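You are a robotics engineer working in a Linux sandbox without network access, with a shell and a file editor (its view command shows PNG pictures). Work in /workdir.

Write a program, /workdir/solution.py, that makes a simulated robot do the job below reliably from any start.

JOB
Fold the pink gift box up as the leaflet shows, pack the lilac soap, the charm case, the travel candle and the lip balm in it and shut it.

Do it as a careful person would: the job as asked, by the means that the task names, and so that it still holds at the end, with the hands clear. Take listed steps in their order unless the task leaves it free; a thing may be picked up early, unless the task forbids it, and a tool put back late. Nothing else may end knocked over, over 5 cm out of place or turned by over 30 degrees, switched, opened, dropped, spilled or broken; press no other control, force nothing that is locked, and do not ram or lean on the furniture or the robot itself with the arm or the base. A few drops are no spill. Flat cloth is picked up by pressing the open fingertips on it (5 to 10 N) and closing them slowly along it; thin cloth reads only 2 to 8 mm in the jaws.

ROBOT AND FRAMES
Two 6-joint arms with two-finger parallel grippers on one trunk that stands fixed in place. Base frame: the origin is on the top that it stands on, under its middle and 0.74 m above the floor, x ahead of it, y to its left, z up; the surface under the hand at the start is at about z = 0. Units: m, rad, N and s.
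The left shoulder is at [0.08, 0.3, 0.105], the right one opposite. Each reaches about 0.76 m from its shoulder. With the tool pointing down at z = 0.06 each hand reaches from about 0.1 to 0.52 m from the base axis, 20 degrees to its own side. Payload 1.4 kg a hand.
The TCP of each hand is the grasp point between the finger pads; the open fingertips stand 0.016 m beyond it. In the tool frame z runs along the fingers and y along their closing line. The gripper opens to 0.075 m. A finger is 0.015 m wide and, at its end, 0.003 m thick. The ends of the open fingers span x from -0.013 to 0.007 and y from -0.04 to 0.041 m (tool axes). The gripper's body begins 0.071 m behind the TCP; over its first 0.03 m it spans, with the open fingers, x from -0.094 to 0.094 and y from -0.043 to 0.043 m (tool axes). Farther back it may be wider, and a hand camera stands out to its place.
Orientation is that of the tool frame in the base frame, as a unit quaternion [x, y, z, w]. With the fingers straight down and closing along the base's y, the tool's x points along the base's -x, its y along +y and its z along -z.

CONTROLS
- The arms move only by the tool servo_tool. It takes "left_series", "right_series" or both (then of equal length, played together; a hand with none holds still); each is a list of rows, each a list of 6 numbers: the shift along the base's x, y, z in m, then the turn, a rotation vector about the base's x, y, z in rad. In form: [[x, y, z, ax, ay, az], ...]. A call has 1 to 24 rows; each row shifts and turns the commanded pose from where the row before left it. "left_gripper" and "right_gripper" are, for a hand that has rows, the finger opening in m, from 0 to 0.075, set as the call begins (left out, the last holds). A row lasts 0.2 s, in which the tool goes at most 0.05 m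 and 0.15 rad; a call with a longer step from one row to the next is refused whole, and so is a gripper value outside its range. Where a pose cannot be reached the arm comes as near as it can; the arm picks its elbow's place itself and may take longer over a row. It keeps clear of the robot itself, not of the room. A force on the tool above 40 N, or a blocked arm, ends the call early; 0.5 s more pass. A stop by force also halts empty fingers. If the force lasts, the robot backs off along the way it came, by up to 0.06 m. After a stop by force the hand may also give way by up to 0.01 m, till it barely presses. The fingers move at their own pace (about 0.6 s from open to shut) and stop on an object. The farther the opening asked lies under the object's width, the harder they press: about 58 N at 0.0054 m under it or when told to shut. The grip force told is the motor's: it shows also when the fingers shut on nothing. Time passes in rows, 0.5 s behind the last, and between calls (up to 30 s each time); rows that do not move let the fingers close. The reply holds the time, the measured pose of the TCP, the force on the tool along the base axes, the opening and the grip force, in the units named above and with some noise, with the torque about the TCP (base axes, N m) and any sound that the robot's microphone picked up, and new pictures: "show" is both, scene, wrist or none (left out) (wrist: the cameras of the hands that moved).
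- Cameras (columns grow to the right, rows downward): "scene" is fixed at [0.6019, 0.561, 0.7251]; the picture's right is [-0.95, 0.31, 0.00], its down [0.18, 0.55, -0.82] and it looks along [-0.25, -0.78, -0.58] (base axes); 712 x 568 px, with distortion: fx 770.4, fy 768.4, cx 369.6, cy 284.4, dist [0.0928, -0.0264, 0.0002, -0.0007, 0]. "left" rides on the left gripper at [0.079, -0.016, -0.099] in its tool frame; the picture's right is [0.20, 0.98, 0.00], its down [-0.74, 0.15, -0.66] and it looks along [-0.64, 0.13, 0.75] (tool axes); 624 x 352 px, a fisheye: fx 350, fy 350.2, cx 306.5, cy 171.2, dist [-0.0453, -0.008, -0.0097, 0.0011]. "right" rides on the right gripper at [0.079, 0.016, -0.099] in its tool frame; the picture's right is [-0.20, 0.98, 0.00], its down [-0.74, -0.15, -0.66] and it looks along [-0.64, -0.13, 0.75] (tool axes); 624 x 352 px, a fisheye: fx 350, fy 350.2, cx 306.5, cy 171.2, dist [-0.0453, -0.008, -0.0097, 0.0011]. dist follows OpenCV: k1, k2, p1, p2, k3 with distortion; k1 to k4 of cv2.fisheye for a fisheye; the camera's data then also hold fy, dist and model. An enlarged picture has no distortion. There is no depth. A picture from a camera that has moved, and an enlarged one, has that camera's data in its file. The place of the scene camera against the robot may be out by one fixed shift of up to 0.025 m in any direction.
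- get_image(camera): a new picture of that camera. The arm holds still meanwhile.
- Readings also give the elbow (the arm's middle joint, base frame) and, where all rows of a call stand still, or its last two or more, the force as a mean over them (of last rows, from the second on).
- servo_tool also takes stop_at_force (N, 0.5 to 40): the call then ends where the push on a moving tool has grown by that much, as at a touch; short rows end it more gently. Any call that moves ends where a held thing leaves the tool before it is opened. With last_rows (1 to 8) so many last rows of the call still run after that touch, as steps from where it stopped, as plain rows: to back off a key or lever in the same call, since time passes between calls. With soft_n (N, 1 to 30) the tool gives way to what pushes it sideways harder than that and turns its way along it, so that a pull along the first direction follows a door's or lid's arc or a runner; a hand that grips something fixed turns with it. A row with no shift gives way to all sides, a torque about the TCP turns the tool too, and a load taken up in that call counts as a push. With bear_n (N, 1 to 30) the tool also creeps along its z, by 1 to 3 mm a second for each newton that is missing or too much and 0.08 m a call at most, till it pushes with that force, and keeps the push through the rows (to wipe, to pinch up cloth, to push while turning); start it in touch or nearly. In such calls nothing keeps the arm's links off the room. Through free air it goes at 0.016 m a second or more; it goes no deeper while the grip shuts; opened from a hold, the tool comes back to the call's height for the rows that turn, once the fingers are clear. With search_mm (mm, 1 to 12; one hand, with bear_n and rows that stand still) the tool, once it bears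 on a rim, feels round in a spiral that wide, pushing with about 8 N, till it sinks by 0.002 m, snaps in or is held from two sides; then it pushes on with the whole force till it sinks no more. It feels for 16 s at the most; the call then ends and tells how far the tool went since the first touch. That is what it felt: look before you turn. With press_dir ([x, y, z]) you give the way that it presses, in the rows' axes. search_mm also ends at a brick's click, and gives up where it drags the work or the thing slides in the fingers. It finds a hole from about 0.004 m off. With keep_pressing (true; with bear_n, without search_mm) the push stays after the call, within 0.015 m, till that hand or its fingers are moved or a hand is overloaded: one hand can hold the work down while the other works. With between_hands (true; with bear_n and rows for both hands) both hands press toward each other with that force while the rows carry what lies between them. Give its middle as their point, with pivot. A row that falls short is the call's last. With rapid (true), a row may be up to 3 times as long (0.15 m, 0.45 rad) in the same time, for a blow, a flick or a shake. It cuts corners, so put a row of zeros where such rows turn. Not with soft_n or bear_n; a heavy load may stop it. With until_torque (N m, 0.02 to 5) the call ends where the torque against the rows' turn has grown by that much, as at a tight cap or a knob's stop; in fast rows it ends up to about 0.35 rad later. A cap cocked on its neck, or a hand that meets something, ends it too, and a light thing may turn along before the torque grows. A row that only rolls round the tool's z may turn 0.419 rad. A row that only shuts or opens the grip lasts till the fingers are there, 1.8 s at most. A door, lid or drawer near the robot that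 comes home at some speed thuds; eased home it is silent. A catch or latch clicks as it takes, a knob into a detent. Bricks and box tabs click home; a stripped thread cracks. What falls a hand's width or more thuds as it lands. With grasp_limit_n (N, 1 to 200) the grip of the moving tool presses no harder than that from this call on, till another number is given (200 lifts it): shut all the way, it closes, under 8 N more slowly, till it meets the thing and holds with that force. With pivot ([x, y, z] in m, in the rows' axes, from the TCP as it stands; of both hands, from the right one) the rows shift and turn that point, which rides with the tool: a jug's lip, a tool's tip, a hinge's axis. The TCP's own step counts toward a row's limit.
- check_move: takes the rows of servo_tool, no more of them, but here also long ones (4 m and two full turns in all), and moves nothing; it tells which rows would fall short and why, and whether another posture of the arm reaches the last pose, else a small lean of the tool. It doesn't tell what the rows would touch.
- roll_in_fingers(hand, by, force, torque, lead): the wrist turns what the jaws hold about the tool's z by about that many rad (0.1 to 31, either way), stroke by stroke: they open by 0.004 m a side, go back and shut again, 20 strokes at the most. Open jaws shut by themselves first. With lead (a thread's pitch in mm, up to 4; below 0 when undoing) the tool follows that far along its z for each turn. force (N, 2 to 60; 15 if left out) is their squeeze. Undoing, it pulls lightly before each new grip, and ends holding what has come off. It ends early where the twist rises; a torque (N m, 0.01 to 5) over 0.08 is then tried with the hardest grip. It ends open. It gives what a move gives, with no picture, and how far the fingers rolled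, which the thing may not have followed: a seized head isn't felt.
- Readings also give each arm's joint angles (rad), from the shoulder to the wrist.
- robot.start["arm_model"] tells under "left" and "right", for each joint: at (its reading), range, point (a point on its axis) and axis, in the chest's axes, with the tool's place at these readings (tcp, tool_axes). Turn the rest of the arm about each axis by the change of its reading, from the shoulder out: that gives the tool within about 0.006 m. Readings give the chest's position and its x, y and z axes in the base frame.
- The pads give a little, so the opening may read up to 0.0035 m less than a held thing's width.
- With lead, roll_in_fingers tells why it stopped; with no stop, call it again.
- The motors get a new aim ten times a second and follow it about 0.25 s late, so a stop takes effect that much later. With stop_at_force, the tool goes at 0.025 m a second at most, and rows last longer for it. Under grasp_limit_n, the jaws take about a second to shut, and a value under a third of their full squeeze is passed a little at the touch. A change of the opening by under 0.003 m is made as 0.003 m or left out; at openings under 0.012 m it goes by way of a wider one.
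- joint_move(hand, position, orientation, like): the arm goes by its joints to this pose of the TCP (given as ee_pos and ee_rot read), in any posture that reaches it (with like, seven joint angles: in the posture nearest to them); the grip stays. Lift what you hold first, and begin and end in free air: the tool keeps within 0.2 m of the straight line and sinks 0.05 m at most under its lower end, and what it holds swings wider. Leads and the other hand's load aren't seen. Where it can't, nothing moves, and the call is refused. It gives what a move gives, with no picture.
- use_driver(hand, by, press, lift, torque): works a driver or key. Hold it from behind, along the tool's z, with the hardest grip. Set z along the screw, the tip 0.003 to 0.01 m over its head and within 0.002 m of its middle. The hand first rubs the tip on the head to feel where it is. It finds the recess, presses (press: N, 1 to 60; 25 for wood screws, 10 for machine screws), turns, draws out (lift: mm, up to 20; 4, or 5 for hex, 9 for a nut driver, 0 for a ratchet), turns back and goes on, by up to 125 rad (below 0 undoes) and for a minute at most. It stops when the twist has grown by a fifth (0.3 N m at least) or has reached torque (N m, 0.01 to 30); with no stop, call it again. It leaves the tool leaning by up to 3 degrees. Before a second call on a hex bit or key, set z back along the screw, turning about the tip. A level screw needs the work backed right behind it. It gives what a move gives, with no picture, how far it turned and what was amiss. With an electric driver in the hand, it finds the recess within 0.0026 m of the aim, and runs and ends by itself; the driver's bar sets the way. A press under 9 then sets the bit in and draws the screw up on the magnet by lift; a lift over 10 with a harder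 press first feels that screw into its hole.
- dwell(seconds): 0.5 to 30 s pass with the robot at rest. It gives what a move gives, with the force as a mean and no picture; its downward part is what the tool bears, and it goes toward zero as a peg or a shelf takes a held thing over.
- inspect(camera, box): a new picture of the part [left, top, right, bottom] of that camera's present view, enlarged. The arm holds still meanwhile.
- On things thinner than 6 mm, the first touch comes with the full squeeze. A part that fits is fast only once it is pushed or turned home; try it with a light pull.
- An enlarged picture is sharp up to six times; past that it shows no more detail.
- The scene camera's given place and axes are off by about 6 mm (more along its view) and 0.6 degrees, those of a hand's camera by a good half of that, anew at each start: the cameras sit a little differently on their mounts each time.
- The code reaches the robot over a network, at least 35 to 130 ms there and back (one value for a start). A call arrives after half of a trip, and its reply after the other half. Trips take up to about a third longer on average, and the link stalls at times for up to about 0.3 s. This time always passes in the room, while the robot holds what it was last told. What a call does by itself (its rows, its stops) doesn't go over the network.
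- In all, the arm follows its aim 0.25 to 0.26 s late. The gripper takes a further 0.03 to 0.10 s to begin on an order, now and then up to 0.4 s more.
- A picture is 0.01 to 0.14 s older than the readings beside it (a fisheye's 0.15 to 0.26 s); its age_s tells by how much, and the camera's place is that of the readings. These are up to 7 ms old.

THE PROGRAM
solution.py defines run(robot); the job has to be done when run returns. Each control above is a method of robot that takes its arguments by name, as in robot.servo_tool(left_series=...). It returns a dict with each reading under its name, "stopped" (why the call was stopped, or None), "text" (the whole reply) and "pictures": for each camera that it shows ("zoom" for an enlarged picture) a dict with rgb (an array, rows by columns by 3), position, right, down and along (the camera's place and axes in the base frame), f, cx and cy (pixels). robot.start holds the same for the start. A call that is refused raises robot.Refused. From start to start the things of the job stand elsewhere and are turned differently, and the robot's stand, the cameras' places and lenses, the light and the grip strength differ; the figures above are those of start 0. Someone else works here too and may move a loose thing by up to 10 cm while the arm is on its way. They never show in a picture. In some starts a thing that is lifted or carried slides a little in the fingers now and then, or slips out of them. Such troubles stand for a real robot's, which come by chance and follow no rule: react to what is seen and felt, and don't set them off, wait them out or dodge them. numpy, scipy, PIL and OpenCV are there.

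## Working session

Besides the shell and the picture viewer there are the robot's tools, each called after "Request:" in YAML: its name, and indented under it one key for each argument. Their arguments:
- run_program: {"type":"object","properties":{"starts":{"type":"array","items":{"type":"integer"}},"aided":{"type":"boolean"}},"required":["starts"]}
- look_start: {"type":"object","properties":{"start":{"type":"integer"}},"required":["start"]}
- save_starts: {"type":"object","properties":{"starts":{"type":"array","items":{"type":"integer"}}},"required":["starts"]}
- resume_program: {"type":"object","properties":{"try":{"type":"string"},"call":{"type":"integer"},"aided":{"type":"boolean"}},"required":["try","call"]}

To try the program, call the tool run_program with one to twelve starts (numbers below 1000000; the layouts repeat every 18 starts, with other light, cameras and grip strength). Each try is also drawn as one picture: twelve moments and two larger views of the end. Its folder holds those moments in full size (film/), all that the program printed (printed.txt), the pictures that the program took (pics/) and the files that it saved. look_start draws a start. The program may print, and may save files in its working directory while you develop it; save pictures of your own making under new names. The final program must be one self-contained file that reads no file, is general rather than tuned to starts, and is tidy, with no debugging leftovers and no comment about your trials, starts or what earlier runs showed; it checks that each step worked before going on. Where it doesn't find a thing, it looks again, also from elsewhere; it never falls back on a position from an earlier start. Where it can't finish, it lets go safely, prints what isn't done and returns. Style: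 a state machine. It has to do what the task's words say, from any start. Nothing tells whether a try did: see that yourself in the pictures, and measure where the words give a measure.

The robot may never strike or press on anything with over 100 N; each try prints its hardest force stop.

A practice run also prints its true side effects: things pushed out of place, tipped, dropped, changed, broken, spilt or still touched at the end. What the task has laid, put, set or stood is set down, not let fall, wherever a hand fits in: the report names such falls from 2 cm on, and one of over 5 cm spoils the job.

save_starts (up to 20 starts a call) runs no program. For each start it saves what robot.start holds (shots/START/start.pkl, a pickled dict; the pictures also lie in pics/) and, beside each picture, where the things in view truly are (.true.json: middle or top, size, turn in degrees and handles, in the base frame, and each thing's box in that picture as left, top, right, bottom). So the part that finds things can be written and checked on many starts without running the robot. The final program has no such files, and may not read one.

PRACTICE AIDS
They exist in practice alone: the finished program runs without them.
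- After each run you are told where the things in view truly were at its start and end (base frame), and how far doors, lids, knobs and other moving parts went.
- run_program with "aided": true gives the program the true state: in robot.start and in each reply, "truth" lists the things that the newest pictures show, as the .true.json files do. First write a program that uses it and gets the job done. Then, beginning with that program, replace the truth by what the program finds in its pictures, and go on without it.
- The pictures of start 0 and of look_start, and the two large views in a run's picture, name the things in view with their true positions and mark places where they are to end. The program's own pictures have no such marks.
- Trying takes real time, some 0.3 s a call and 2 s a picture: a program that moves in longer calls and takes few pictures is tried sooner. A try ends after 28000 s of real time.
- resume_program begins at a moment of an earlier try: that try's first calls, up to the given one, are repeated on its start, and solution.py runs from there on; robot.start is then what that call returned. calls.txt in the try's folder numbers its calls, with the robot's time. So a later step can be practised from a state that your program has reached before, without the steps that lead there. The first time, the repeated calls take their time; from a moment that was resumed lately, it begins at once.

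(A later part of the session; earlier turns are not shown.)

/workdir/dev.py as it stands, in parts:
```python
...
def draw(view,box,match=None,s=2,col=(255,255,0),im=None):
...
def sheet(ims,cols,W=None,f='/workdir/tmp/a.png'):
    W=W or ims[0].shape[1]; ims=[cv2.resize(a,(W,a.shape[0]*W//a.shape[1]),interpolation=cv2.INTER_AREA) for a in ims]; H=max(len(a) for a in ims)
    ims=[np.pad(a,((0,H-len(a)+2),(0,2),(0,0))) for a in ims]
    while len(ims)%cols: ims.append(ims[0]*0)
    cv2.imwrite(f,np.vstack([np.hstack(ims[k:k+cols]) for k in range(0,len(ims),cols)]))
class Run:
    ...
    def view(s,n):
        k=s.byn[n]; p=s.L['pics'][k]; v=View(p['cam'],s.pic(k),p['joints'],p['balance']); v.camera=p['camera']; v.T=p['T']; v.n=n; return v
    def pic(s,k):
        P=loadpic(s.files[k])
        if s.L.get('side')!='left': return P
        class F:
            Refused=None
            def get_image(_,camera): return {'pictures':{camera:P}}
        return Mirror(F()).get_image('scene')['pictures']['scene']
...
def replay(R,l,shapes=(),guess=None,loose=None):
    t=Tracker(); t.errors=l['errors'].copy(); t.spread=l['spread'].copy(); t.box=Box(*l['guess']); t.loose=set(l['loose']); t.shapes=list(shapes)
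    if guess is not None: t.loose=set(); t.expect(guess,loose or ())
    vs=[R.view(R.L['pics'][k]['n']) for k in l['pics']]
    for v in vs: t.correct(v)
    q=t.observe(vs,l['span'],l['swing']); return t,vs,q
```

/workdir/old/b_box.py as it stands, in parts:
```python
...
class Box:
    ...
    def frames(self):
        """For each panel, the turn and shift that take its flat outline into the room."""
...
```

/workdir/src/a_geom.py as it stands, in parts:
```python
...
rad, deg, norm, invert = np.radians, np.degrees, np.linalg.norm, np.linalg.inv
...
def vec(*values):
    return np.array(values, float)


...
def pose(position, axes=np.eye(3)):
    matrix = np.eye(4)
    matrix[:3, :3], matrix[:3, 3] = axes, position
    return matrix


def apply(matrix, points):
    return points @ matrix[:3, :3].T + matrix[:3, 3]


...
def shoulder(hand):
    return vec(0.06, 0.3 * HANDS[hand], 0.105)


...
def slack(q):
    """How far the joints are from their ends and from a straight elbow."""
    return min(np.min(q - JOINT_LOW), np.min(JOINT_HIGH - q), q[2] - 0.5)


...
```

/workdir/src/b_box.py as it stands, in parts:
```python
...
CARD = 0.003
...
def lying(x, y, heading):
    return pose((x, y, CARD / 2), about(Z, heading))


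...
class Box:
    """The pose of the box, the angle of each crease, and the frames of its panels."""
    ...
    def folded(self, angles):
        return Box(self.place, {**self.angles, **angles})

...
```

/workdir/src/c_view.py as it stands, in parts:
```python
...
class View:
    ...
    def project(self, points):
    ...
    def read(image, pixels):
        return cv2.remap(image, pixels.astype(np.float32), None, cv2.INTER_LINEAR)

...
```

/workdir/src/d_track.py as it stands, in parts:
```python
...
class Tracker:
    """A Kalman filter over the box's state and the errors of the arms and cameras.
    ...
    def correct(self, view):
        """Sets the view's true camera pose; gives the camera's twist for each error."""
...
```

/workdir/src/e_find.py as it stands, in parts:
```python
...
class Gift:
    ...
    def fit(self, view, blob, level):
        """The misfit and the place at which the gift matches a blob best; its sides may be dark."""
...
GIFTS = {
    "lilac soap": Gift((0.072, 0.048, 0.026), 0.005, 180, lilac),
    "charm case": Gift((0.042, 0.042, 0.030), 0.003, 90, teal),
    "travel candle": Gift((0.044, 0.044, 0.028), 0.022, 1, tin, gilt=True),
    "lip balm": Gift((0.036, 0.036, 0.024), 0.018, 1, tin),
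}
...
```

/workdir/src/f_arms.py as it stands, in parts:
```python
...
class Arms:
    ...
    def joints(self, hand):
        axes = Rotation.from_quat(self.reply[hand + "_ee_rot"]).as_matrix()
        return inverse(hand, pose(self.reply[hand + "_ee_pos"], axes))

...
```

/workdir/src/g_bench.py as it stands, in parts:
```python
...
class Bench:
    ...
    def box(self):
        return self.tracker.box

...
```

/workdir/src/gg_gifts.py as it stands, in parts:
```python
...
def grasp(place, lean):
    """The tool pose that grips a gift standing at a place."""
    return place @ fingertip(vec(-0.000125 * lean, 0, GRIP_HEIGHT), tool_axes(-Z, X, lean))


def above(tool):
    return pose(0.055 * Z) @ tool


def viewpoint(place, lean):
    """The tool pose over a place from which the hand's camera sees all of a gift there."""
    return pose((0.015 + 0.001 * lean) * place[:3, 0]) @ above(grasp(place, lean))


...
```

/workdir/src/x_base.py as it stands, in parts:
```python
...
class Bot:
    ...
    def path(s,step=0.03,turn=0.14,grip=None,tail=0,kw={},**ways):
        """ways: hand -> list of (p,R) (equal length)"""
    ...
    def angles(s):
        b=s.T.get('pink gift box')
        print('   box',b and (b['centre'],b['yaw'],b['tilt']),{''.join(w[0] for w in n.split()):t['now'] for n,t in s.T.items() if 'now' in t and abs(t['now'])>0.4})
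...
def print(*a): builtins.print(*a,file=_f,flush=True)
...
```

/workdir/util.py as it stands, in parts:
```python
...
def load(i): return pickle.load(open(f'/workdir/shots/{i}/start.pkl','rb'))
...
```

```bash
cd /workdir && cat src/d_track.py; grep -n "^def \|^class \|    def " dev.py
```

```text
# ---------------------------------------------------------------- tracking

def six(shift, angle):
    return np.r_[[shift] * 3, [rad(angle)] * 3]


class Tracker:
    """A Kalman filter over the box's state and the errors of the arms and cameras.

    Each arm has offsets of its joints, of its foot and of its camera's mount. Each picture has
    a small error of its own as well.
    """

    SLOTS = {"left": slice(0, 18), "right": slice(18, 36), "scene": slice(36, 42)}
    PICTURE, PLACE, FOLDS = slice(42, 48), slice(48, 54), slice(54, 68)

    def __init__(self):
        arm = np.r_[rad(vec(0.7, 1, 2, 2, 2, 3)), six(0.002, 0.3), six(0.002, 0.25)]
        self.errors = np.zeros(48)
        self.spread = np.diag(np.r_[arm, arm, six(0.012, 0.5), np.ones(26)] ** 2)
        self.box, self.loose, self.shapes, self.locked = Box(lying(0.25, 0, 0)), set(), [], {}

    def foot(self, hand):
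        return motion(self.errors[self.SLOTS[hand]][6:12], shoulder(hand))

    def tool(self, hand, joints):
        """Where the tool truly is at these joint readings."""
        return self.foot(hand) @ forward(hand, joints + self.errors[self.SLOTS[hand]][:6])[0]

    def joints(self, hand, tool):
        """The joint readings at which the tool truly has this pose."""
        return inverse(hand, invert(self.foot(hand)) @ tool) - self.errors[self.SLOTS[hand]][:6]

    def correct(self, view):
        """Sets the view's true camera pose; gives the camera's twist for each error."""
        slot, columns = self.SLOTS[view.name], np.zeros((6, 48))
        errors = self.errors[slot]
        if view.name == "scene":
            view.camera = motion(errors, view.given[:3, 3]) @ view.given
            columns[:, slot] = twists(np.eye(3), view.eye)
        else:
            hand, tool = view.name, self.tool(view.name, view.joints)
            mount = invert(forward(hand, view.joints)[0]) @ view.given
            view.camera = tool @ motion(errors[12:], HAND_CAMERA) @ mount
            columns[:, slot] = np.hstack([forward(hand, view.joints + errors[:6])[1],
                                          twists(np.eye(3), shoulder(hand)),
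                                          twists(tool[:3, :3], view.eye)])
        columns[:, self.PICTURE] = twists(np.eye(3), view.eye)
        view.camera = motion(self.errors[self.PICTURE], view.eye) @ view.camera
        return columns

    def forget(self, slot, deviations):
        self.spread[slot, :] = self.spread[:, slot] = 0
        self.spread[slot, slot] = np.diag(np.square(deviations))

    def expect(self, box, loose=(), shapes=()):
        """Starts anew from where the box ought to be.

        The `loose` creases are in doubt, and the box may have any of the `shapes` instead.
        """
        self.box, self.loose = box.folded(self.locked), self.loose | set(loose)
        self.shapes += shapes
        self.forget(self.PLACE, vec(0.03, 0.03, 0.0004, 0.004, 0.004, 0.3))
        self.forget(self.FOLDS, rad([
            15 if name in self.loose else 5 if angle > 5 and name not in self.locked else 0.7
            for name, angle in box.angles.items()]))

    def locate(self, views):
        """Looks for the box all over the table."""
        boxes = [self.search(views, self.box.placed(lying(0.25, 0, heading)), 0.42, 45)
                 for heading in (0, 90, 180, 270)]
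        self.expect(max(boxes, key=lambda box: sum(view.agreement(view.probes(box, 0.014))
                                                   for view in views)))

    def observe(self, views, span, swing):
        """Finds the box in pictures; gives the best share of its edges that one of them shows."""
        seen = max((self.search(views, self.box.folded(shape), span, swing)
                    for shape in [{}, *self.shapes]), key=lambda box: self.score(views, box))
        for name in [name for name in CREASES if name in self.loose]:
            seen = self.sweep(views, seen, name)
        self.box, self.loose, self.shapes = seen.placed(self.box.place), set(), []
        if norm(difference(self.box.place, seen.place) * six(1, 8)) > 0.06:
            self.expect(seen)
        return max([self.fit(view, self.search([view], self.box.placed(seen.place), 0.035, 8))
                    for view in views])

    @staticmethod
    def search(views, box, span, swing):
        """The box, slid by up to `span` and turned by up to `swing` to where it agrees best."""
        for gap, angle in ((0.018, 8), (0.009, 3), (0.004, 1.5)):
            shifts = np.arange(-np.ceil(span / gap), np.ceil(span / gap) + 1) * gap
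            shifts = np.stack(np.meshgrid(shifts, shifts, 0), -1).reshape(-1, 3)
            probes = [view.probes(box, gap)[:, ::round(gap / 0.0045)] for view in views]
            ways, best = norm(shifts, axis=1), []
            for k in np.arange(-np.ceil(swing / angle), np.ceil(swing / angle) + 1):
                turned = motion(np.r_[ORIGIN, rad(k * angle) * Z], box.corners().mean(0))
                scores = sum(view.agreement(apply(turned, pairs) + shifts[:, None, None])
                             for view, pairs in zip(views, probes))
                scores = scores - 20 * ways - (ways / span) ** 2 - 0.01 * abs(k) * angle
                best.append((scores.max(), pose(shifts[scores.argmax()]) @ turned))
            box = box.placed(max(best, key=lambda b: b[0])[1] @ box.place)
            span, swing = 1.3 * gap, 1.3 * angle
        return box

    @staticmethod
    def score(views, box):
        return sum(view.agreement(view.probes(box, 0.003)) + len(view.match_rim(box, 3)[0])
                   for view in views)

    def sweep(self, views, box, name):
        """The box with one crease at the angle at which it agrees best."""
        return max([box] + [box.folded({name: angle}) for angle in range(0, 101, 5)],
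                   key=lambda trial: self.score(views, trial)
                   - 0.15 * abs(trial.angles[name] - box.angles[name]))

    def shift_state(self, box, errors, change):
        self.errors = errors + change[:48]
        self.box = Box(motion(change[self.PLACE], box.centre) @ box.place,
                       zip(CREASES, list(box.angles.values()) + deg(change[self.FOLDS])))

    def fit(self, view, seen):
        """Fits the box's edges to a picture, from where it was seen; gives the share found."""
        self.forget(self.PICTURE, six(0.0012, 0.25))
        box, errors, change = self.box, self.errors, np.zeros(68)
        self.box, change[self.PLACE] = seen, difference(box.place, seen.place)
        prior = weight = invert(self.spread)
        for reach in (18, 12, 8, 5, 4, 3):
            columns = self.correct(view)
            match = view.match_rim(self.box, reach)
            if len(match[0]) < 25:
                self.box, self.errors = box, errors
                self.correct(view)
                return 0.0
            miss, slope = view.rim_error(self.box, match)
            points, axes = np.moveaxis([self.box.hinge(name) for name in CREASES], 1, 0)
            creases = np.hstack([np.cross(points, axes), axes]).T
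            rows = np.hstack([-slope @ columns, slope @ twists(np.eye(3), self.box.centre),
                              slope @ creases * RIM_HANGS[match[0]]])
            miss = miss - rows @ change
            for _ in range(5):
                trust = 1 / (1 + ((miss + rows @ change) * 4 / reach) ** 2) / (reach / 3) ** 2
                weight = prior + rows.T @ (rows * trust[:, None])
                change = np.linalg.solve(weight, -rows.T @ (trust * miss))
            self.shift_state(box, errors, change)
        self.correct(view)
        self.errors[self.PICTURE] = 0
        self.spread = invert(weight)
        return len(match[0]) / len(match[4])


6:def draw(view,box,match=None,s=2,col=(255,255,0),im=None):
15:def sheet(ims,cols,W=None,f='/workdir/tmp/a.png'):
20:class Run:
21:    def __init__(s,r):
26:    def view(s,n):
28:    def pic(s,k):
33:            def get_image(_,camera): return {'pictures':{camera:P}}
35:    def calls(s,fn): return [n for n in s.byn if any(w[0]==fn for w in s.log[n][3]['where'])]
36:    def true(s,n):
42:def replay(R,l,shapes=(),guess=None,loose=None):
```

```bash
cd /workdir && sed -n 1,60p dev.py | cut -c1-260; python3 - <<'EOF'
from dev import *
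ims=[]
for r,n in (('078_start22',759),('078_start22',783),('078_start64',563)):
    R=Run(r); l=[l for l in R.L['looks'] if l['n']==n][0]
    v=R.pic(l['pics'][0]); t=Tracker(); t.errors=l['errors']; t.correct(v)
    im=draw(v,Box(*l['guess'])); ims.append(im); ims.append(draw(v,Box(*l['found']),col=(0,255,0)))
sheet(ims,2,1500)
EOF
```

```text
import glob,json,pickle,sys,copy,os
sys.path.insert(0,'/workdir')
for f in sorted(glob.glob('/workdir/src/[a-h]*_*.py')): exec(compile(open(f).read(),f,'exec'))
from util import loadpic
exec(open('/workdir/src/y_truth.py').read())
def draw(view,box,match=None,s=2,col=(255,255,0),im=None):
    if im is None: im=cv2.resize(np.ascontiguousarray(np.asarray(view.lens['rgb'])[:,:,::-1]),None,fx=s,fy=s,interpolation=cv2.INTER_CUBIC)
    for n,F in (box.frames.items() if box else ()):
        o=PANELS[n].outline; P=apply(F,np.concatenate([np.linspace(a,b,int(norm(a-b)/0.004)+2) for a,b in zip(o,np.roll(o,-1,0))]))
        P=P+F[:3,2]*CARD/2*np.sign((view.eye-F[:3,3])@F[:3,2])
        for p in view.project(P)[~box.hides(view.eye,P)]: cv2.circle(im,(int((p[0]+.5)*s),int((p[1]+.5)*s)),1,col,-1)
    if match is not None:
        for p in match[3]: cv2.circle(im,(int((p[0]+.5)*s),int((p[1]+.5)*s)),1,(0,0,255),-1)
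    return im
def sheet(ims,cols,W=None,f='/workdir/tmp/a.png'):
    W=W or ims[0].shape[1]; ims=[cv2.resize(a,(W,a.shape[0]*W//a.shape[1]),interpolation=cv2.INTER_AREA) for a in ims]; H=max(len(a) for a in ims)
    ims=[np.pad(a,((0,H-len(a)+2),(0,2),(0,0))) for a in ims]
    while len(ims)%cols: ims.append(ims[0]*0)
    cv2.imwrite(f,np.vstack([np.hstack(ims[k:k+cols]) for k in range(0,len(ims),cols)]))
class Run:
    def __init__(s,r):
        s.d=sorted(glob.glob('/workdir/runs/'+r.rstrip('/')+'*'))[0]; s.L=pickle.load(open(s.d+'/log.pkl','rb'))
        s.files=[x[:-4] for x in sorted(glob.glob(s.d+'/pics/*.png'),key=lambda s:int(s.split('/')[-1].split('_')[0])) if '/000_' not in x]
        s.files=s.files[len(s.files)-sum(e[1] in("get_image","inspect") for e in s.L["log"]):]
        s.byn={p['n']:k for k,p in s.L['pics'].items()}; s.log={e[0]:e for e in s.L['log']}
    def view(s,n):
        k=s.byn[n]; p=s.L['pics'][k]; v=View(p['cam'],s.pic(k),p['joints'],p['balance']); v.camera=p['camera']; v.T=p['T']; v.n=n; return v
    def pic(s,k):
        P=loadpic(s.files[k])
        if s.L.get('side')!='left': return P
        class F:
            Refused=None
            def get_image(_,camera): return {'pictures':{camera:P}}
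        return Mirror(F()).get_image('scene')['pictures']['scene']
    def calls(s,fn): return [n for n in s.byn if any(w[0]==fn for w in s.log[n][3]['where'])]
    def true(s,n):
        b=None
        for e in s.L['log']:
            if e[0]>n: break
            if e[3].get('truth'): b=truebox(e[3]['truth'],b)
        return b
def replay(R,l,shapes=(),guess=None,loose=None):
    t=Tracker(); t.errors=l['errors'].copy(); t.spread=l['spread'].copy(); t.box=Box(*l['guess']); t.loose=set(l['loose']); t.shapes=list(shapes)
    if guess is not None: t.loose=set(); t.expect(guess,loose or ())
    vs=[R.view(R.L['pics'][k]['n']) for k in l['pics']]
    for v in vs: t.correct(v)
    q=t.observe(vs,l['span'],l['swing']); return t,vs,qTraceback (most recent call last):
  File "<stdin>", line 5, in <module>
  File "/workdir/src/d_track.py", line 36, in correct
    slot, columns = self.SLOTS[view.name], np.zeros((6, 48))
                               ^^^^^^^^^
AttributeError: 'dict' object has no attribute 'name'
```

View /workdir/tmp/a.png

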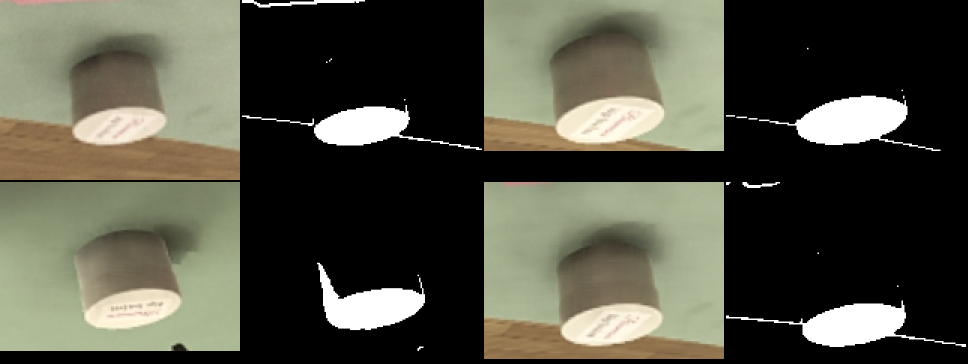

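```bash
cd /workdir && python3 - <<'EOF'
from dev import *
ims=[]
for r,n in (('078_start22',759),('078_start22',783),('078_start64',563)):
    R=Run(r); l=[l for l in R.L['looks'] if l['n']==n][0]
    v=R.view(n); t=Tracker(); t.errors=l['errors']; t.correct(v)
    im=draw(v,Box(*l['guess'])); ims.append(im); ims.append(draw(v,Box(*l['found']),col=(0,255,0)))
sheet(ims,2,750)
EOF
```

```text
(no output)
```

View /workdir/tmp/a.png

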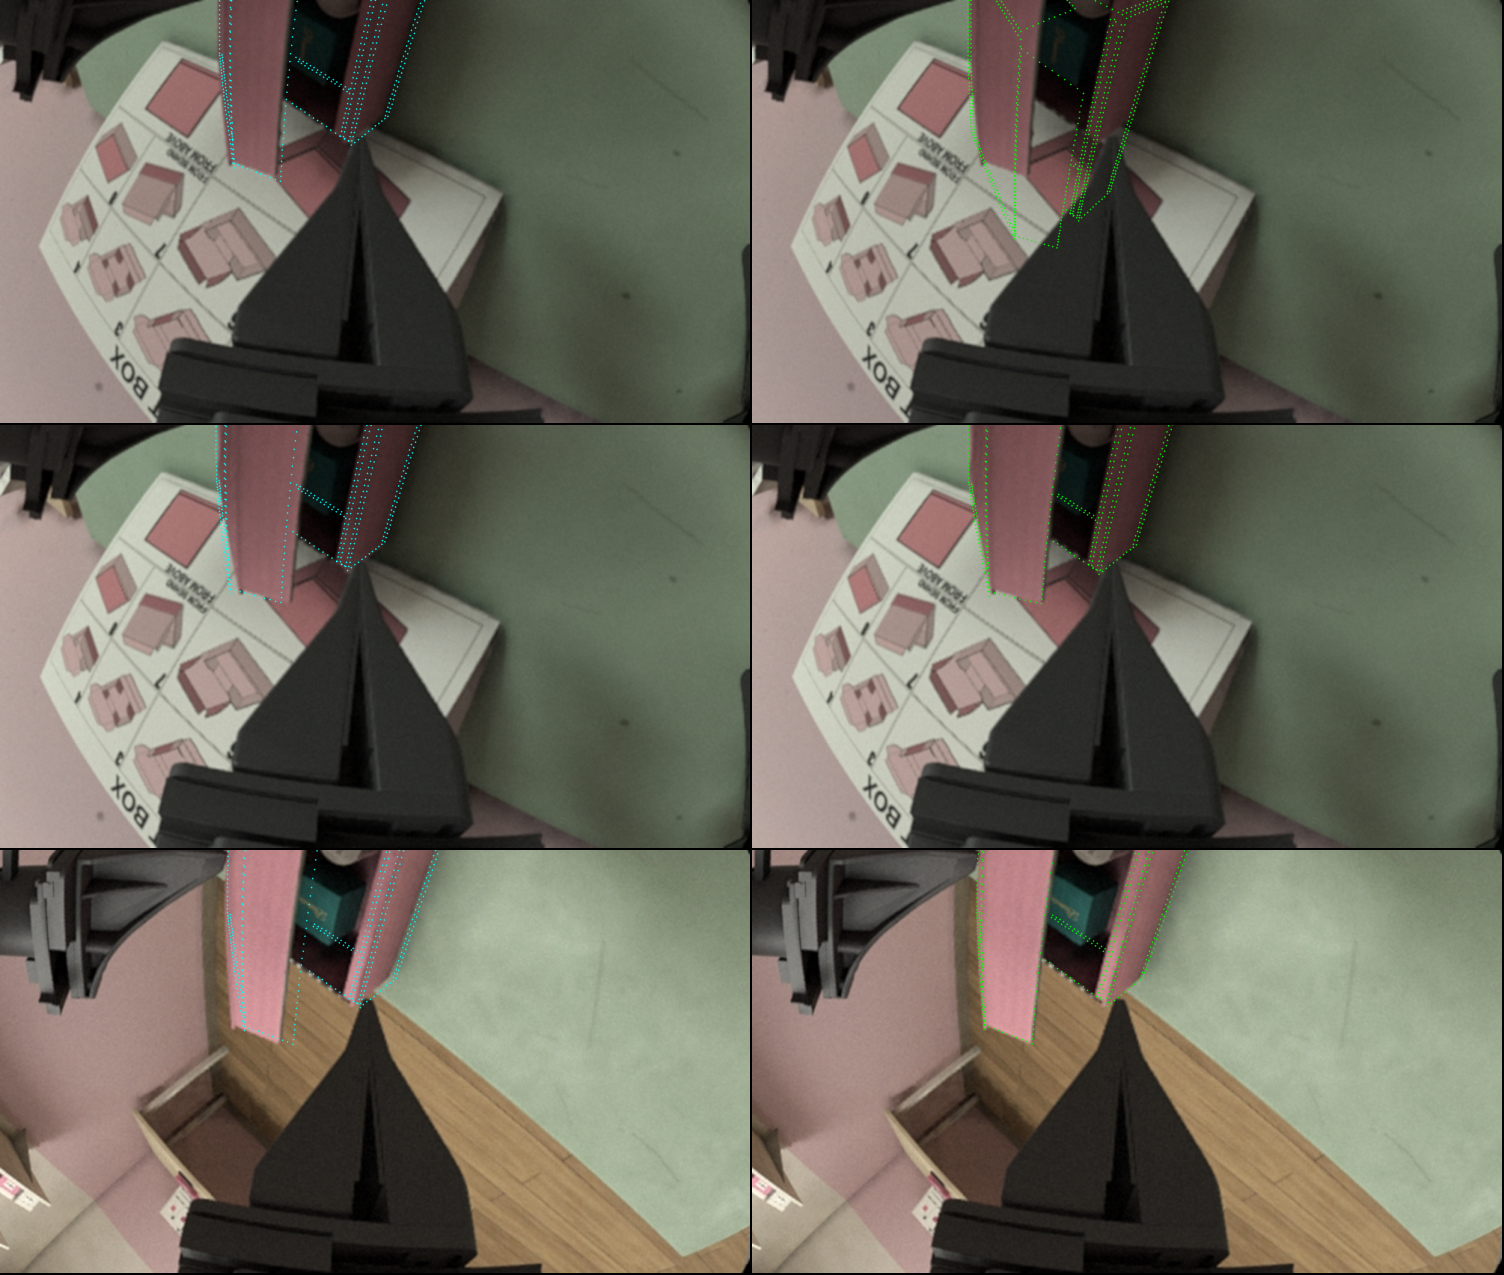

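```bash
cd /workdir && cat > tmp/tk.py <<'EOF'
import sys; sys.path.insert(0,'/workdir')
from dev import *
def lidang(box,view):
    tuck = np.clip(box.angles["tuck"], 42, 65)
    edge = np.linspace((-0.267, -0.05, -CARD / 2), (-0.267, 0.05, -CARD / 2), 25)
    def contrast(lid):
        frame = box.folded({"back": 91, "lid": lid - 3, "tuck": tuck}).frames["tuck"]
        flap, beyond = view.read(view.light, view.project(apply(frame, np.array([edge + 0.002 * X, edge - 0.002 * X]))))
        return np.sum((flap - beyond) / (flap + beyond + 20))
    lid = max(np.arange(45, 71, 0.5), key=contrast); return lid,round(float(contrast(lid)),1)
for r in sys.argv[1:]:
  for d in sorted(glob.glob('/workdir/runs/'+r+'*')):
    try: R=Run(d.split('/')[-1])
    except Exception: continue
    ls=[l for l in R.L['looks'] if l['state']=='tuck_in' and len(l['pics'])==1][:2]
    for l in ls:
        T=Box(*l['true']); e=lambda b:((invert(T.place)@b.place)[:2,3]*1e3).round().astype(int).tolist()
        t,vs,q=replay(R,l,[{"lid": a} for a in range(49,65,3)]); a=(e(t.box),round(q,2),lidang(t.box,vs[0]))
        t=Tracker(); t.errors=l['errors'].copy(); t.spread=l['spread'].copy(); t.box=Box(*l['guess']); v=R.view(l['n']); t.correct(v)
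        g=lidang(t.box,v)
        t.box=t.box.folded({'lid':g[0]})
        q=t.fit(v,t.box)
        print(d[-11:].replace('start',''),'true lid %.0f'%T.angles['lid'],'guess',e(Box(*l['guess'])),g,'| old',*a,'| new',e(t.box),round(q,2),lidang(t.box,v))
EOF
python3 tmp/tk.py 073 076 077 078 | sed 's/np.float64//g' | cut -c1-200
```

```text
078_22 true lid 55 guess [9, 3] ((56.5), 6.5) | old [5, -89] 0.28 ((67.0), 2.8) | new [4, 2] 0.46 ((57.5), 5.3)
078_22 true lid 58 guess [5, 4] ((60.0), 8.1) | old [5, 1] 0.45 ((60.5), 8.4) | new [4, 0] 0.45 ((60.5), 7.8)
078_58 true lid 57 guess [10, 3] ((58.0), 7.1) | old [6, 3] 0.45 ((59.5), 6.9) | new [5, 3] 0.45 ((59.5), 7.0)
078_58 true lid 59 guess [8, 4] ((62.0), 8.4) | old [7, 2] 0.44 ((62.5), 8.2) | new [7, 2] 0.44 ((62.5), 8.2)
078_64 true lid 53 guess [0, -1] ((55.5), 7.9) | old [-2, -1] 0.87 ((56.5), 8.4) | new [-2, -1] 0.87 ((56.5), 8.4)
078_71 true lid 56 guess [-4, 4] ((58.0), 8.1) | old [-6, 4] 0.84 ((58.5), 8.0) | new [-6, 3] 0.84 ((58.5), 8.1)
078_78 true lid 54 guess [-4, -7] ((57.0), 8.5) | old [-4, -10] 0.8 ((56.5), 8.2) | new [-4, -11] 0.79 ((56.5), 8.4)
```

```bash
cd /workdir && sed -i "s/if l\['state'\]=='tuck_in' and len(l\['pics'\])==1\]/if l['state'] in('tuck_in','raise_lid') and len(l['pics'])==1 and R.L['pics'][l['pics'][0]]['cam']=='left']/" tmp/tk.py && python3 tmp/tk.py 073 076 077 | sed 's/np.float64//g' | cut -c1-200; grep -n "box_seen" src/*.py; sed -n 125,206p src/g_bench.py
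```

```text
073_72 true lid 55 guess [-2, -6] ((58.0), 7.1) | old [-3, -7] 0.81 ((58.0), 7.3) | new [-3, -8] 0.81 ((58.0), 7.3)
073_72 true lid 58 guess [-6, -7] ((62.0), 6.7) | old [-3, -7] 0.84 ((61.0), 6.9) | new [-2, -7] 0.85 ((61.0), 6.9)
073_73 true lid 54 guess [8, -2] ((57.0), 8.1) | old [7, -7] 0.79 ((57.0), 8.9) | new [7, -7] 0.79 ((57.0), 8.9)
073_75 true lid 55 guess [1, 8] ((57.5), 7.6) | old [-2, 6] 0.54 ((58.5), 7.3) | new [-2, 6] 0.54 ((58.5), 7.5)
073_77 true lid 54 guess [-1, 16] ((56.0), 7.4) | old [-4, 13] 0.62 ((56.5), 7.7) | new [-4, 13] 0.62 ((56.5), 7.8)
073_79 true lid 54 guess [-8, -9] ((57.5), 7.4) | old [-6, -10] 0.87 ((56.5), 6.8) | new [-6, -10] 0.87 ((56.5), 6.7)
073_81 true lid 52 guess [5, 3] ((54.5), 8.0) | old [5, 1] 0.9 ((54.5), 7.8) | new [5, 1] 0.9 ((54.5), 8.5)
073_84 true lid 57 guess [-6, 10] ((59.5), 8.1) | old [-5, 8] 0.64 ((59.5), 8.1) | new [-5, 8] 0.64 ((59.5), 8.1)
073_84 true lid 63 guess [-6, 7] ((66.5), 12.1) | old [-6, 6] 0.56 ((66.0), 13.5) | new [-6, 6] 0.56 ((66.0), 13.4)
076_38 true lid 60 guess [0, 1] ((61.5), 7.5) | old [-5, -5] 0.59 ((63.0), 8.6) | new [-5, -5] 0.59 ((63.0), 8.5)
076_92 true lid 60 guess [-2, -2] ((62.5), 7.7) | old [-5, -5] 0.61 ((63.5), 8.6) | new [-5, -5] 0.6 ((63.5), 8.6)
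077_10 true lid 55 guess [-1, -1] ((57.5), 9.3) | old [-1, -3] 0.8 ((57.5), 8.3) | new [-1, -3] 0.8 ((57.5), 9.0)
077_17 true lid 54 guess [-4, 5] ((56.5), 6.9) | old [-7, 2] 0.79 ((57.5), 8.4) | new [-7, 2] 0.79 ((57.5), 8.4)
077_20 true lid 58 guess [0, -1] ((60.0), 7.5) | old [-3, -6] 0.56 ((61.0), 8.5) | new [-3, -6] 0.55 ((61.0), 8.5)
077_22 true lid 59 guess [8, 5] ((61.0), 7.7) | old [5, 1] 0.45 ((61.5), 9.0) | new [5, 1] 0.43 ((61.5), 9.0)
077_22 true lid 63 guess [9, 5] ((64.5), 13.1) | old [5, 0] 0.46 ((66.0), 12.9) | new [5, 0] 0.48 ((66.0), 13.0)
077_38 true lid 61 guess [-2, 0] ((62.0), 8.9) | old [-6, -5] 0.59 ((63.0), 8.4) | new [-6, -5] 0.58 ((63.0), 8.4)
077_40 true lid 114 guess [7, 6] ((56.5), 6.8) | old [4, 1] 0.36 ((57.0), 7.5) | new [4, 1] 0.37 ((57.0), 7.4)
077_40 true lid 73 guess [7, 5] ((65.5), 12.6) | old [4, 1] 0.44 ((67.0), 13.6) | new [4, 1] 0.39 ((66.5), 13.5)
077_54 true lid 56 guess [0, -6] ((58.5), 6.7) | old [0, -7] 0.82 ((58.5), 6.3) | new [0, -7] 0.82 ((58.5), 6.3)
077_56 true lid 63 guess [2, 2] ((64.5), 11.4) | old [-3, -4] 0.62 ((66.0), 12.5) | new [-3, -4] 0.62 ((66.0), 12.5)
077_58 true lid 61 guess [9, 3] ((61.5), 9.7) | old [5, 5] 0.44 ((63.0), 9.2) | new [5, 4] 0.43 ((63.0), 9.4)
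077_58 true lid 64 guess [7, 4] ((66.0), 12.6) | old [6, 1] 0.5 ((66.0), 13.3) | new [6, 1] 0.51 ((66.0), 13.3)
077_74 true lid 62 guess [-1, 1] ((62.0), 9.3) | old [-5, -7] 0.63 ((63.5), 9.9) | new [-5, -7] 0.64 ((63.5), 9.9)
077_94 true lid 61 guess [8, 6] ((61.0), 9.6) | old [3, 4] 0.44 ((62.5), 8.5) | new [4, 5] 0.43 ((62.0), 8.2)
077_94 true lid 64 guess [7, 5] ((65.5), 13.4) | old [4, 6] 0.41 ((67.0), 13.5) | new [3, 5] 0.49 ((67.0), 13.5)
src/g_bench.py:19:        self.box_seen = False
src/g_bench.py:36:        self.box_seen = self.tracker.observe(views, span, swing) > 0.25
src/g_bench.py:37:        if not self.box_seen and len(views) > 1:
src/h_job.py:549:        if not self.box_seen or contrast(lid) < 3:
        shape = shape or self.box
        tool = pose(on(self.box, grip)[:3, 3], on(shape, grip)[:3, :3])
        self.make_way(hand)
        self.arms.travel({hand: tool @ pose(-0.045 * Z)}, {hand: opening}, self.clearance())
        self.arms.settle({hand: tool @ pose(-0.045 * Z)})
        self.arms.move(hand, tool)
        self.clamp({hand: grip}, shape)

    def clamp(self, grips, shape):
        """Shuts the jaws on flaps, and checks that there is card between them."""
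        self.grips.update(grips)
        self.arms.play({hand: [self.arms.solve(hand, on(shape, grip))]
                        for hand, grip in grips.items()}, dict.fromkeys(grips, 0), rest=2)
        self.check_grips()
        self.tracker.expect(shape)

    def check_grips(self):
        for hand, (name, _) in self.grips.items():
            if not 0.001 < self.arms.width(hand) < 0.014:
                raise Trouble(f"the jaws do not hold the {name} panel")

    def guide(self, *goals, **loads):
        """Takes the box through these states by the flaps that the hands hold.

        A hand's load is a panel and a force along that panel's normal.
        """
        stages = [box for start, goal in zip((self.box, *goals), goals)
                  for box in start.stages(goal)]
        paths = {}
        for hand, grip in self.grips.items():
            name, force = loads.get(hand, ("base", 0))
            paths[hand] = [self.arms.solve(hand, on(box, grip), force * box.frames[name][:3, 2])
                           for box in stages]
        self.arms.play(paths)
        self.tracker.expect(goals[-1])
        self.check_grips()

    def release(self, hand, opening=0.04):
        """Takes the load off the jaws, opens them and draws them off the flap."""
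        name, _ = self.grips.pop(hand, (None, None))
        self.arms.play({hand: [self.arms.joints(hand)]}, may_slip=True)
        self.arms.grip({hand: opening})
        tool = self.arms.tool(hand)
        # Drawn off an upright side wall at a slant, a finger would catch the ear.
        away = Z if name in SIDES.values() and self.box.angles[name] > 85 else -tool[:3, 2]
        self.arms.play({hand: [self.arms.nearest(hand, pose(way * away) @ tool)
                               for way in (0.02, 0.04)]}, may_slip=True)

    def shift_box(self, place, grips, distance=1, angle=180):
        """Unless the box is near enough to a place, moves it toward there; tells whether it did.

        It goes as far as the best of these wall grips allows. A side is held nearly upright.
        """
        if near(self.box.place, place, *np.minimum(self.site.leeway, (distance, angle))):
            return False
        sides = {name: self.box.angles[name] for name, _ in grips if name in CREASES}
        held = self.box.folded({name: np.clip(80, rest, rest + 28) for name, rest in sides.items()})
        upright = self.box.folded({name: max(80, rest) for name, rest in sides.items()})
        stages = [held] + self.site.way(upright, place)

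        def eases(hand, grip):
            hover = self.arms.ease(hand, on(held, grip) @ pose(-0.06 * Z))
            return np.minimum.accumulate([min(hover, self.arms.ease(hand, on(box, grip)))
                                          for box in stages])

        options = [(eases(hand, grip), hand, grip) for hand in self.site.hands for grip in grips]
        margin = 0.12 if any(min(ease[:3]) > 0.12 for ease, *_ in options) else 0.02
        ease, hand, grip = max(options, key=lambda option: (np.sum(option[0] > margin),
                                                            np.sum(np.maximum(option[0], 0))))
        count = np.sum(ease > margin)
        if count < 2:
            raise Trouble("no hand can move the box")
        opening = np.interp(sides.get(grip[0], 90), (45, 80), (0.04, 0.024))
        self.take(hand, grip, opening, held)
        self.guide(*[box.raised(0.002) for box in stages[:count]], stages[count - 1])
        self.arms.settle({hand: on(self.box, grip)})
        self.release(hand, opening)
        self.tracker.expect(self.box.folded(sides))
        self.look()
        return True
```

```bash
cd /workdir && sed -n 14,162p src/a_geom.py; sed -n 60,119p src/e_find.py
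```

```text
X, Y, Z = np.eye(3)
ORIGIN = np.zeros(3)


class Trouble(Exception):
    """A step did not go as intended."""


def vec(*values):
    return np.array(values, float)


def unit(v):
    return v / norm(v)


def bearing(v):
    return deg(np.arctan2(v[1], v[0]))


def turn(vector):
    return cv2.Rodrigues(np.asarray(vector, float))[0]


def about(axis, angle):
    return turn(axis * rad(angle))


def pose(position, axes=np.eye(3)):
    matrix = np.eye(4)
    matrix[:3, :3], matrix[:3, 3] = axes, position
    return matrix


def apply(matrix, points):
    return points @ matrix[:3, :3].T + matrix[:3, 3]


def motion(six, centre):
    """The pose change for a shift and a rotation vector about a centre."""
    axes = turn(six[3:])
    return pose(centre - axes @ centre + six[:3], axes)


def twists(axes, centre):
    """Shifts along three axes and turns about them at a centre, as columns about the origin."""
    return np.block([[axes, np.cross(centre, axes.T).T], [np.zeros((3, 3)), axes]])


def difference(a, b):
    """The shift and rotation vector that lead from pose a to pose b."""
    return np.r_[b[:3, 3] - a[:3, 3], Rotation.from_matrix(b[:3, :3] @ a[:3, :3].T).as_rotvec()]


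def blend(a, b, share):
    return motion(share * difference(a, b), a[:3, 3]) @ a


def shares(amount):
    """Even fractions up to 1, as many as the amount rounded up."""
    count = max(1, int(np.ceil(amount)))
    return np.arange(1, count + 1) / count


def tool_axes(along, camera_side, lean=0.0):
    """Fingers along one direction, the camera toward another, the hand leaning toward it."""
    z = unit(along)
    x = unit(camera_side - z * (z @ camera_side))
    return np.stack([x, np.cross(z, x), z], 1) @ about(Y, -lean)


# ---------------------------------------------------------------- arm model

HANDS = {"left": 1, "right": -1}
OTHER = {"left": "right", "right": "left"}
JOINT_LOW = vec(-2.58, -1.536, 0.035, -1.536, -1.536, -2.059)
JOINT_HIGH = vec(2.58, 2.059, 3.054, 1.536, 1.536, 2.059)
JOINT_STIFFNESS = vec(80, 80, 80, 10, 10, 10)
FLANGE = np.array([[0, 0, 1], [0, 1, 0], [-1, 0, 0.0]])
HAND_CAMERA = vec(0.079, 0, -0.099)
HAND_BALLS = np.array(
    [(-0.039, 0, -0.098, 0.072), (-0.052, 0, -0.164, 0.06), (0.071, 0, -0.114, 0.04)]
    + [(x, s * y, z, radius) for s in (1, -1) for x, y, z, radius in (
        (-0.076, 0.048, -0.06, 0.028), (0.002, 0.049, -0.051, 0.024), (0, 0.04, 0.016, 0.008))])
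TIP = 0.016
OPEN = 0.075


def shoulder(hand):
    return vec(0.06, 0.3 * HANDS[hand], 0.105)


def forward(hand, q):
    """The tool's pose for six joint angles, and the joints' twists about the origin."""
    links = [(Z, (0.02, 0, 0)), (Y, (0, 0, 0.264)), (Y, (0.245, 0, 0.06)),
             (Y, (0.074, 0, 0)), (Z, (0, 0, 0)), (X, (0.1663, 0, -0.044))]
    point, axes, joints = shoulder(hand), np.eye(3), []
    for (axis, link), angle in zip(links, q - vec(0, 0, np.pi / 2, 0, 0, 0)):
        joints.append((point, axes @ axis))
        axes = axes @ turn(axis * angle)
        point = point + axes @ link
    points, spins = (np.array(a) for a in zip(*joints))
    return pose(point, axes @ FLANGE), np.hstack([np.cross(points, spins), spins]).T


def inverse(hand, tool):
    """Joint angles for a tool pose; beyond the arm's length the elbow comes out straight."""
    wrist = apply(tool, vec(-0.044, 0, -0.1663)) - shoulder(hand)
    swing = np.arctan2(wrist[1], wrist[0])
    m = turn(-swing * Z) @ tool[:3, :3] @ FLANGE.T
    pitch = (np.arctan2(-m[2, 0], m[0, 0]) + 1.5) % (2 * np.pi) - 1.5
    r = np.hypot(wrist[0], wrist[1]) - 0.02 - 0.074 * np.cos(pitch)
    z = wrist[2] + 0.074 * np.sin(pitch)
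    upper, fore = 0.264, np.hypot(0.245, 0.06)
    bend = np.arccos(np.clip((r * r + z * z - upper**2 - fore**2) / (2 * upper * fore), -1, 1))
    lift = np.arctan2(r, z) - np.arctan2(fore * np.sin(bend), upper + fore * np.cos(bend))
    elbow = bend + np.arctan2(0.06, 0.245)
    return vec(swing, lift, elbow, pitch - lift - elbow + np.pi / 2,
               np.arcsin(np.clip(m[1, 0], -1, 1)), np.arctan2(-m[1, 2], m[1, 1]))


def bounded(q):
    return np.clip(q, JOINT_LOW + 0.02, JOINT_HIGH - 0.02)


def slack(q):
    """How far the joints are from their ends and from a straight elbow."""
    return min(np.min(q - JOINT_LOW), np.min(JOINT_HIGH - q), q[2] - 0.5)


def room(hand, q, fences):
    """How far the hand is from the mast, its own arm and the fences (normals and offsets)."""
    foot = shoulder(hand) * (1, 1, 0)
    top = shoulder(hand) + turn(q[0] * Z) @ (0.02 * X)
    elbow = top + turn(q[0] * Z) @ turn(q[1] * Y) @ (0.264 * Z)
    balls = apply(forward(hand, q)[0], HAND_BALLS[:, :3])
    posts = [(0.042 * X, vec(-0.167, 0, 0.45), 0.017), (ORIGIN, 0.006 * Z, 0.057),
             (foot - 0.063 * Y, foot + 0.063 * Y, 0.061), (top, elbow, 0.04)]
    gaps = [norm(np.linspace(start, end, 16)[:, None] - balls, axis=2) - radius
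            for start, end, radius in posts]
    gaps += [balls @ normal + offset for normal, offset in fences]
    return (np.vstack(gaps) - HAND_BALLS[:, 3]).min()


def fingertip(point, axes, offset=0.0):
    """The tool pose that has a fingertip, so far along the closing line, at a point."""
    return pose(point - axes @ vec(0, offset, TIP), axes)


        """
        mask = cv2.morphologyEx(cv2.medianBlur(self.colour(view).astype(np.uint8), 3),
                                cv2.MORPH_CLOSE, np.ones((5, 5)))
        if self.colour is tin:
            mask = cv2.morphologyEx(mask * ~lilac(view), cv2.MORPH_OPEN, np.ones((3, 3)))
        found, golden, ground = [], gold(view), view.table | (view.pink > 0.17)
        for blob in cv2.findContours(mask, cv2.RETR_EXTERNAL, cv2.CHAIN_APPROX_SIMPLE)[0]:
            hull = cv2.convexHull(blob)
            if cv2.contourArea(hull) < 100 or not view.inside(hull).all():
                continue
            area = cv2.fillConvexPoly(np.zeros_like(mask), hull, 1) > 0
            fringe = (cv2.polylines(np.zeros_like(mask), [hull], True, 1, 13) > 0) & ~area
            if ((golden[area].mean() > 0.04) == self.gilt and mask[area].mean() > 0.4
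                    and ground[fringe].mean() > (0.1 if crowded else 0.45)):
                misfit, place = self.fit(view, hull[:, 0], level)
                if misfit < 0.11 + 0.008 / view.eye[2] and norm(place[:2, 3] - (0.25, 0)) < 0.85:
                    found.append((misfit, place))
        return found


GIFTS = {
    "lilac soap": Gift((0.072, 0.048, 0.026), 0.005, 180, lilac),
    "charm case": Gift((0.042, 0.042, 0.030), 0.003, 90, teal),
    "travel candle": Gift((0.044, 0.044, 0.028), 0.022, 1, tin, gilt=True),
    "lip balm": Gift((0.036, 0.036, 0.024), 0.018, 1, tin),
}


def bare_table(views):
    """Which of the cells a hand's camera has seen as bare table top."""
    bare = np.zeros(CELLS.shape[:2], bool)
    for view in views:
        bare |= ((view.read(view.table.astype(np.float32), view.project(CELLS)) > 0.5)
                 & (norm(CELLS - view.eye, axis=2) < 1.6 * view.eye[2]))
    return cv2.medianBlur(bare.astype(np.uint8), 5)


def table_end(views, through, way):
    """How far from the origin the table ends along a way, in a strip through a point."""
    points = CELLS[bare_table(views) > 0]
    lanes = np.round((points - through) @ np.cross(Z, way) / (2 * CELL))
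    ends = [(points[lanes == lane] @ way).max(initial=0) for lane in range(-19, 20)]
    return np.percentile(ends, 60)


def open_side(view):
    """The hand on whose side the table goes on far ahead of the robot, or None."""
    pixels = view.project(CELLS)
    ahead = (view.read(view.table.astype(np.float32), pixels) > 0.5) & (CELLS[..., 0] > 0.56)
    if ahead.sum() < 400:
        return None
    return "left" if CELLS[ahead, 1].mean() > 0 else "right"


def free_spots(views):
    """Points with bare table all round them."""
    width = cv2.distanceTransform(np.pad(bare_table(views), 1), cv2.DIST_L2, 5)[1:-1, 1:-1] * CELL
    return CELLS[::5, ::5][width[::5, ::5] > 0.06]
```

```bash
cd /workdir && cat tmp/st.py | head -20; python3 - <<'EOF'
from dev import *
t=Tracker(); h='right'
for r in (0.56,0.58,0.6,0.62,0.64,0.66,0.68,0.70):
    o=[]
    for yaw in (0,15,30,45):
        P=lying(0.06+r,-0.3,180+yaw); g=grasp(P,40)
        o.append('%5.2f %5.2f %5.2f |'%tuple(slack(t.joints(h,x)) for x in (g,above(g),viewpoint(P,40))))
    P=lying(0.06+r,-0.3,180)
    o+=['%5.2f'%slack(t.joints(h,pose(z*Z)@grasp(P,l))) for l in (45,50,55) for z in (0.02,0.05)]
    print(r,*o)
for r in ('078_start40','078_start94'):
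    R=Run(r); print([(n,[ (np.round(q['centre'],3).tolist(),round(q['yaw'])) for q in x.get('truth',[]) if q['name']=='lilac soap']) for n,_,_,x in R.L['log'] if n in (613,614,615,616,617,704,705,706)])
EOF
```

```text
# station search: python3 tmp/st.py LAYOUT what
import os; os.environ['LIB']='1'; exec(open('/workdir/dry.py').read())
import time; G['say']=lambda *a:None
SL=[]; _s=Arms.solve
def solve(s,h,tool,*a):
    q=s.tracker.joints(h,tool); SL.append((slack(q),h[0]+str(int(np.argmin(np.minimum(q-JOINT_LOW,JOINT_HIGH-q)))+1 if slack(q)<q[2]-.5 else 0),sys._getframe(1).f_code.co_name)); return _s(s,h,tool,*a)
Arms.solve=solve
F=Fake(); _b=Bench.look
def trial(states,place,shape,every=2,skip=('box foot','box mast'),look=False,**attrs):
    site=Corner() if CORNER else Site(); site.measure([]) if not hasattr(trial,'m') else None
    trial.m=getattr(trial,'m',(site.edge,site.fences)); site.edge,site.fences=trial.m; site.__dict__.update(attrs); box=Box(place,shape)
    F.T={h:forward(h,site.lookout(h,box))[0] for h in HANDS}; j=G['JOB']=Job(F,site); j.tracker.box=box; ROWS.clear(); SL.clear()
    if not look: j.look=lambda:None
    try:
        for s in states: getattr(j,s)() if isinstance(s,str) else s(j)
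    except Trouble as e: return -0.3+len(SL)*.002+0.05*max(-1,SL[-1][0] if SL else -1),(str(e),SL[-1:],len(SL))
    W=judge(ROWS,every); m={}
    for where,w in W.items():
        for k,d in w.items():
            if k.endswith('slack'): continue
0.56  0.89  0.74  1.09 |  0.86  0.71  1.04 |  0.75  0.59  0.90 |  0.56  0.35  0.63 |  0.99  0.92  1.13  1.06  1.24  1.19
0.58  0.75  0.58  0.98 |  0.71  0.54  0.93 |  0.59  0.40  0.77 |  0.35  0.04  0.45 |  0.86  0.79  1.01  0.94  1.13  1.07
0.6  0.58  0.39  0.85 |  0.53  0.33  0.79 |  0.39  0.12  0.62 |  0.02 -0.26  0.22 |  0.71  0.63  0.87  0.80  1.01  0.95
0.62  0.37  0.10  0.71 |  0.31 -0.02  0.64 |  0.08 -0.26  0.43 | -0.26 -0.26 -0.26 |  0.54  0.44  0.73  0.65  0.87  0.81
0.64  0.04 -0.26  0.54 | -0.11 -0.26  0.46 | -0.26 -0.26  0.18 | -0.26 -0.26 -0.26 |  0.32  0.18  0.55  0.46  0.73  0.66
0.66 -0.26 -0.26  0.33 | -0.26 -0.26  0.22 | -0.26 -0.26 -0.26 | -0.26 -0.26 -0.26 | -0.06 -0.26  0.34  0.22  0.55  0.47
0.68 -0.26 -0.26 -0.03 | -0.26 -0.26 -0.26 | -0.26 -0.26 -0.26 | -0.26 -0.26 -0.26 | -0.26 -0.26 -0.03 -0.26  0.33  0.23
0.7 -0.26 -0.26 -0.26 | -0.26 -0.26 -0.26 | -0.26 -0.26 -0.26 | -0.26 -0.26 -0.26 | -0.26 -0.26 -0.26 -0.26 -0.05 -0.26
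[(613, [([0.648, -0.376, 0.013], -89)]), (614, [([0.648, -0.376, 0.013], -89)]), (615, [([0.648, -0.376, 0.013], -89)]), (616, [([0.695, -0.393, 0.013], -89)]), (617, [([0.695, -0.393, 0.013], -89)])]
[(613, [([0.625, -0.346, 0.013], -45)]), (614, [([0.625, -0.346, 0.013], -45)]), (615, [([0.625, -0.346, 0.013], -45)]), (616, [([0.625, -0.346, 0.013], -45)]), (617, [([0.625, -0.346, 0.013], -45)]), (704, [([0.625, -0.346, 0.013], -45)]), (705, [([0.668, -0.316, 0.013], -45)]), (706, [([0.668, -0.316, 0.013], -45)])]
```

```bash
cd /workdir && cat > tmp/gm2.py <<'EOF'
import sys; sys.path.insert(0,'/workdir')
from dev import *
for d in sorted(glob.glob('/workdir/runs/0[67]*')):
    try: L=pickle.load(open(d+'/log.pkl','rb'))
    except Exception: continue
    T={}; o=[]; packed=False
    for n,name,k,x in L['log']:
        fn=[f for f,_ in x['where']]; packed|='pack' in fn and 'pick' in fn
        for q in x.get('truth',[]):
            if q['name'] in GIFTS:
                c=vec(*q['centre'])
                if q['name'] in T and norm(c-T[q['name']][1])>0.02 and abs(q.get('yaw',0)-T[q['name']][2])<0.6 and c[2]<0.016 and not {'ferry','lower','guide','grip'}&set(fn):
                    h='right' if c[1]<0 else 'left'
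                    o.append('%d %s %s d=%.0f r %.2f->%.2f %s'%(n,q['name'][:5],T[q['name']][1][:2].round(2),norm(c-T[q['name']][1])*1e3,norm((T[q['name']][1]-shoulder(h))[:2]),norm((c-shoulder(h))[:2]),'/'.join(fn[4:5]+fn[-3:-1])))
                T[q['name']]=n,c,q.get('yaw',0)
    if packed or o: print(d[-11:],*o)
EOF
python3 tmp/gm2.py | cut -c1-200
```

```text
Traceback (most recent call last):
  File "/workdir/tmp/gm2.py", line 8, in <module>
    fn=[f for f,_ in x['where']]; packed|='pack' in fn and 'pick' in fn
                     ~^^^^^^^^^
KeyError: 'where'
```

```bash
cd /workdir && sed -i "s/x\['where'\]/x.get('where',[])/" tmp/gm2.py && python3 tmp/gm2.py | cut -c1-200
```

```text
/061_start0 56 trave [ 0.27 -0.5 ] d=54 r 0.29->0.29 clear_table/carry/set_down 71 lip b [ 0.27 -0.6 ] d=49 r 0.36->0.38 clear_table/carry/set_down
061_start10 30 charm [ 0.23 -0.56] d=53 r 0.31->0.31 clear_table/carry/set_down
/066_start6 43 lip b [ 0.12 -0.59] d=25 r 0.30->0.30 clear_table/carry/set_down
/068_start5 400 lilac [0.23 0.08] d=37 r 0.28->0.28 pack/carry/set_down
/069_start0
069_start10
069_start12
069_start14
069_start15
069_start16 100 trave [0.32 0.5 ] d=73 r 0.33->0.31 calibrate/look/pose_arms 683 lip b [0.27 0.12] d=24 r 0.28->0.26 tuck_in/step/tuck_in
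069_start17
/069_start6
/069_start7
071_start39
071_start41
071_start43
071_start45
071_start47
071_start49
/071_start5
072_start33
072_start37
072_start44
072_start47
072_start52
072_start57 474 trave [0.12 0.52] d=32 r 0.22->0.19 recover/zoom/picture
072_start60
072_start66
072_start68
073_start72
073_start73
073_start75
073_start77
073_start79
073_start81
073_start84
074_start28
075_start22
076_start38
076_start74
076_start92
076_start94 729 charm [ 0.59 -0.45] d=53 r 0.55->0.55 pack/hover/travel 731 charm [ 0.6 -0.4] d=48 r 0.55->0.55 pack/hover/travel
077_start10
077_start17
077_start20 87 lip b [ 0.13 -0.04] d=31 r 0.27->0.24 clear_table/pick/move
077_start22 1057 lip b [ 0.23 -0.07] d=38 r 0.28->0.27 raise_lid/raise_lid/lead
077_start38
077_start40 798 lip b [ 0.24 -0.05] d=37 r 0.31->0.32 tuck_in/step/tuck_in
077_start54
077_start56
077_start58
077_start74
077_start94
078_start22 1151 lip b [ 0.24 -0.06] d=28 r 0.30->0.28 raise_lid/raise_lid/lead
078_start40 616 lilac [ 0.65 -0.38] d=50 r 0.59->0.64 pack/pick/move
078_start58
078_start64
078_start71
078_start78
078_start94 705 lilac [ 0.62 -0.35] d=52 r 0.57->0.61 pack/hover/travel
```

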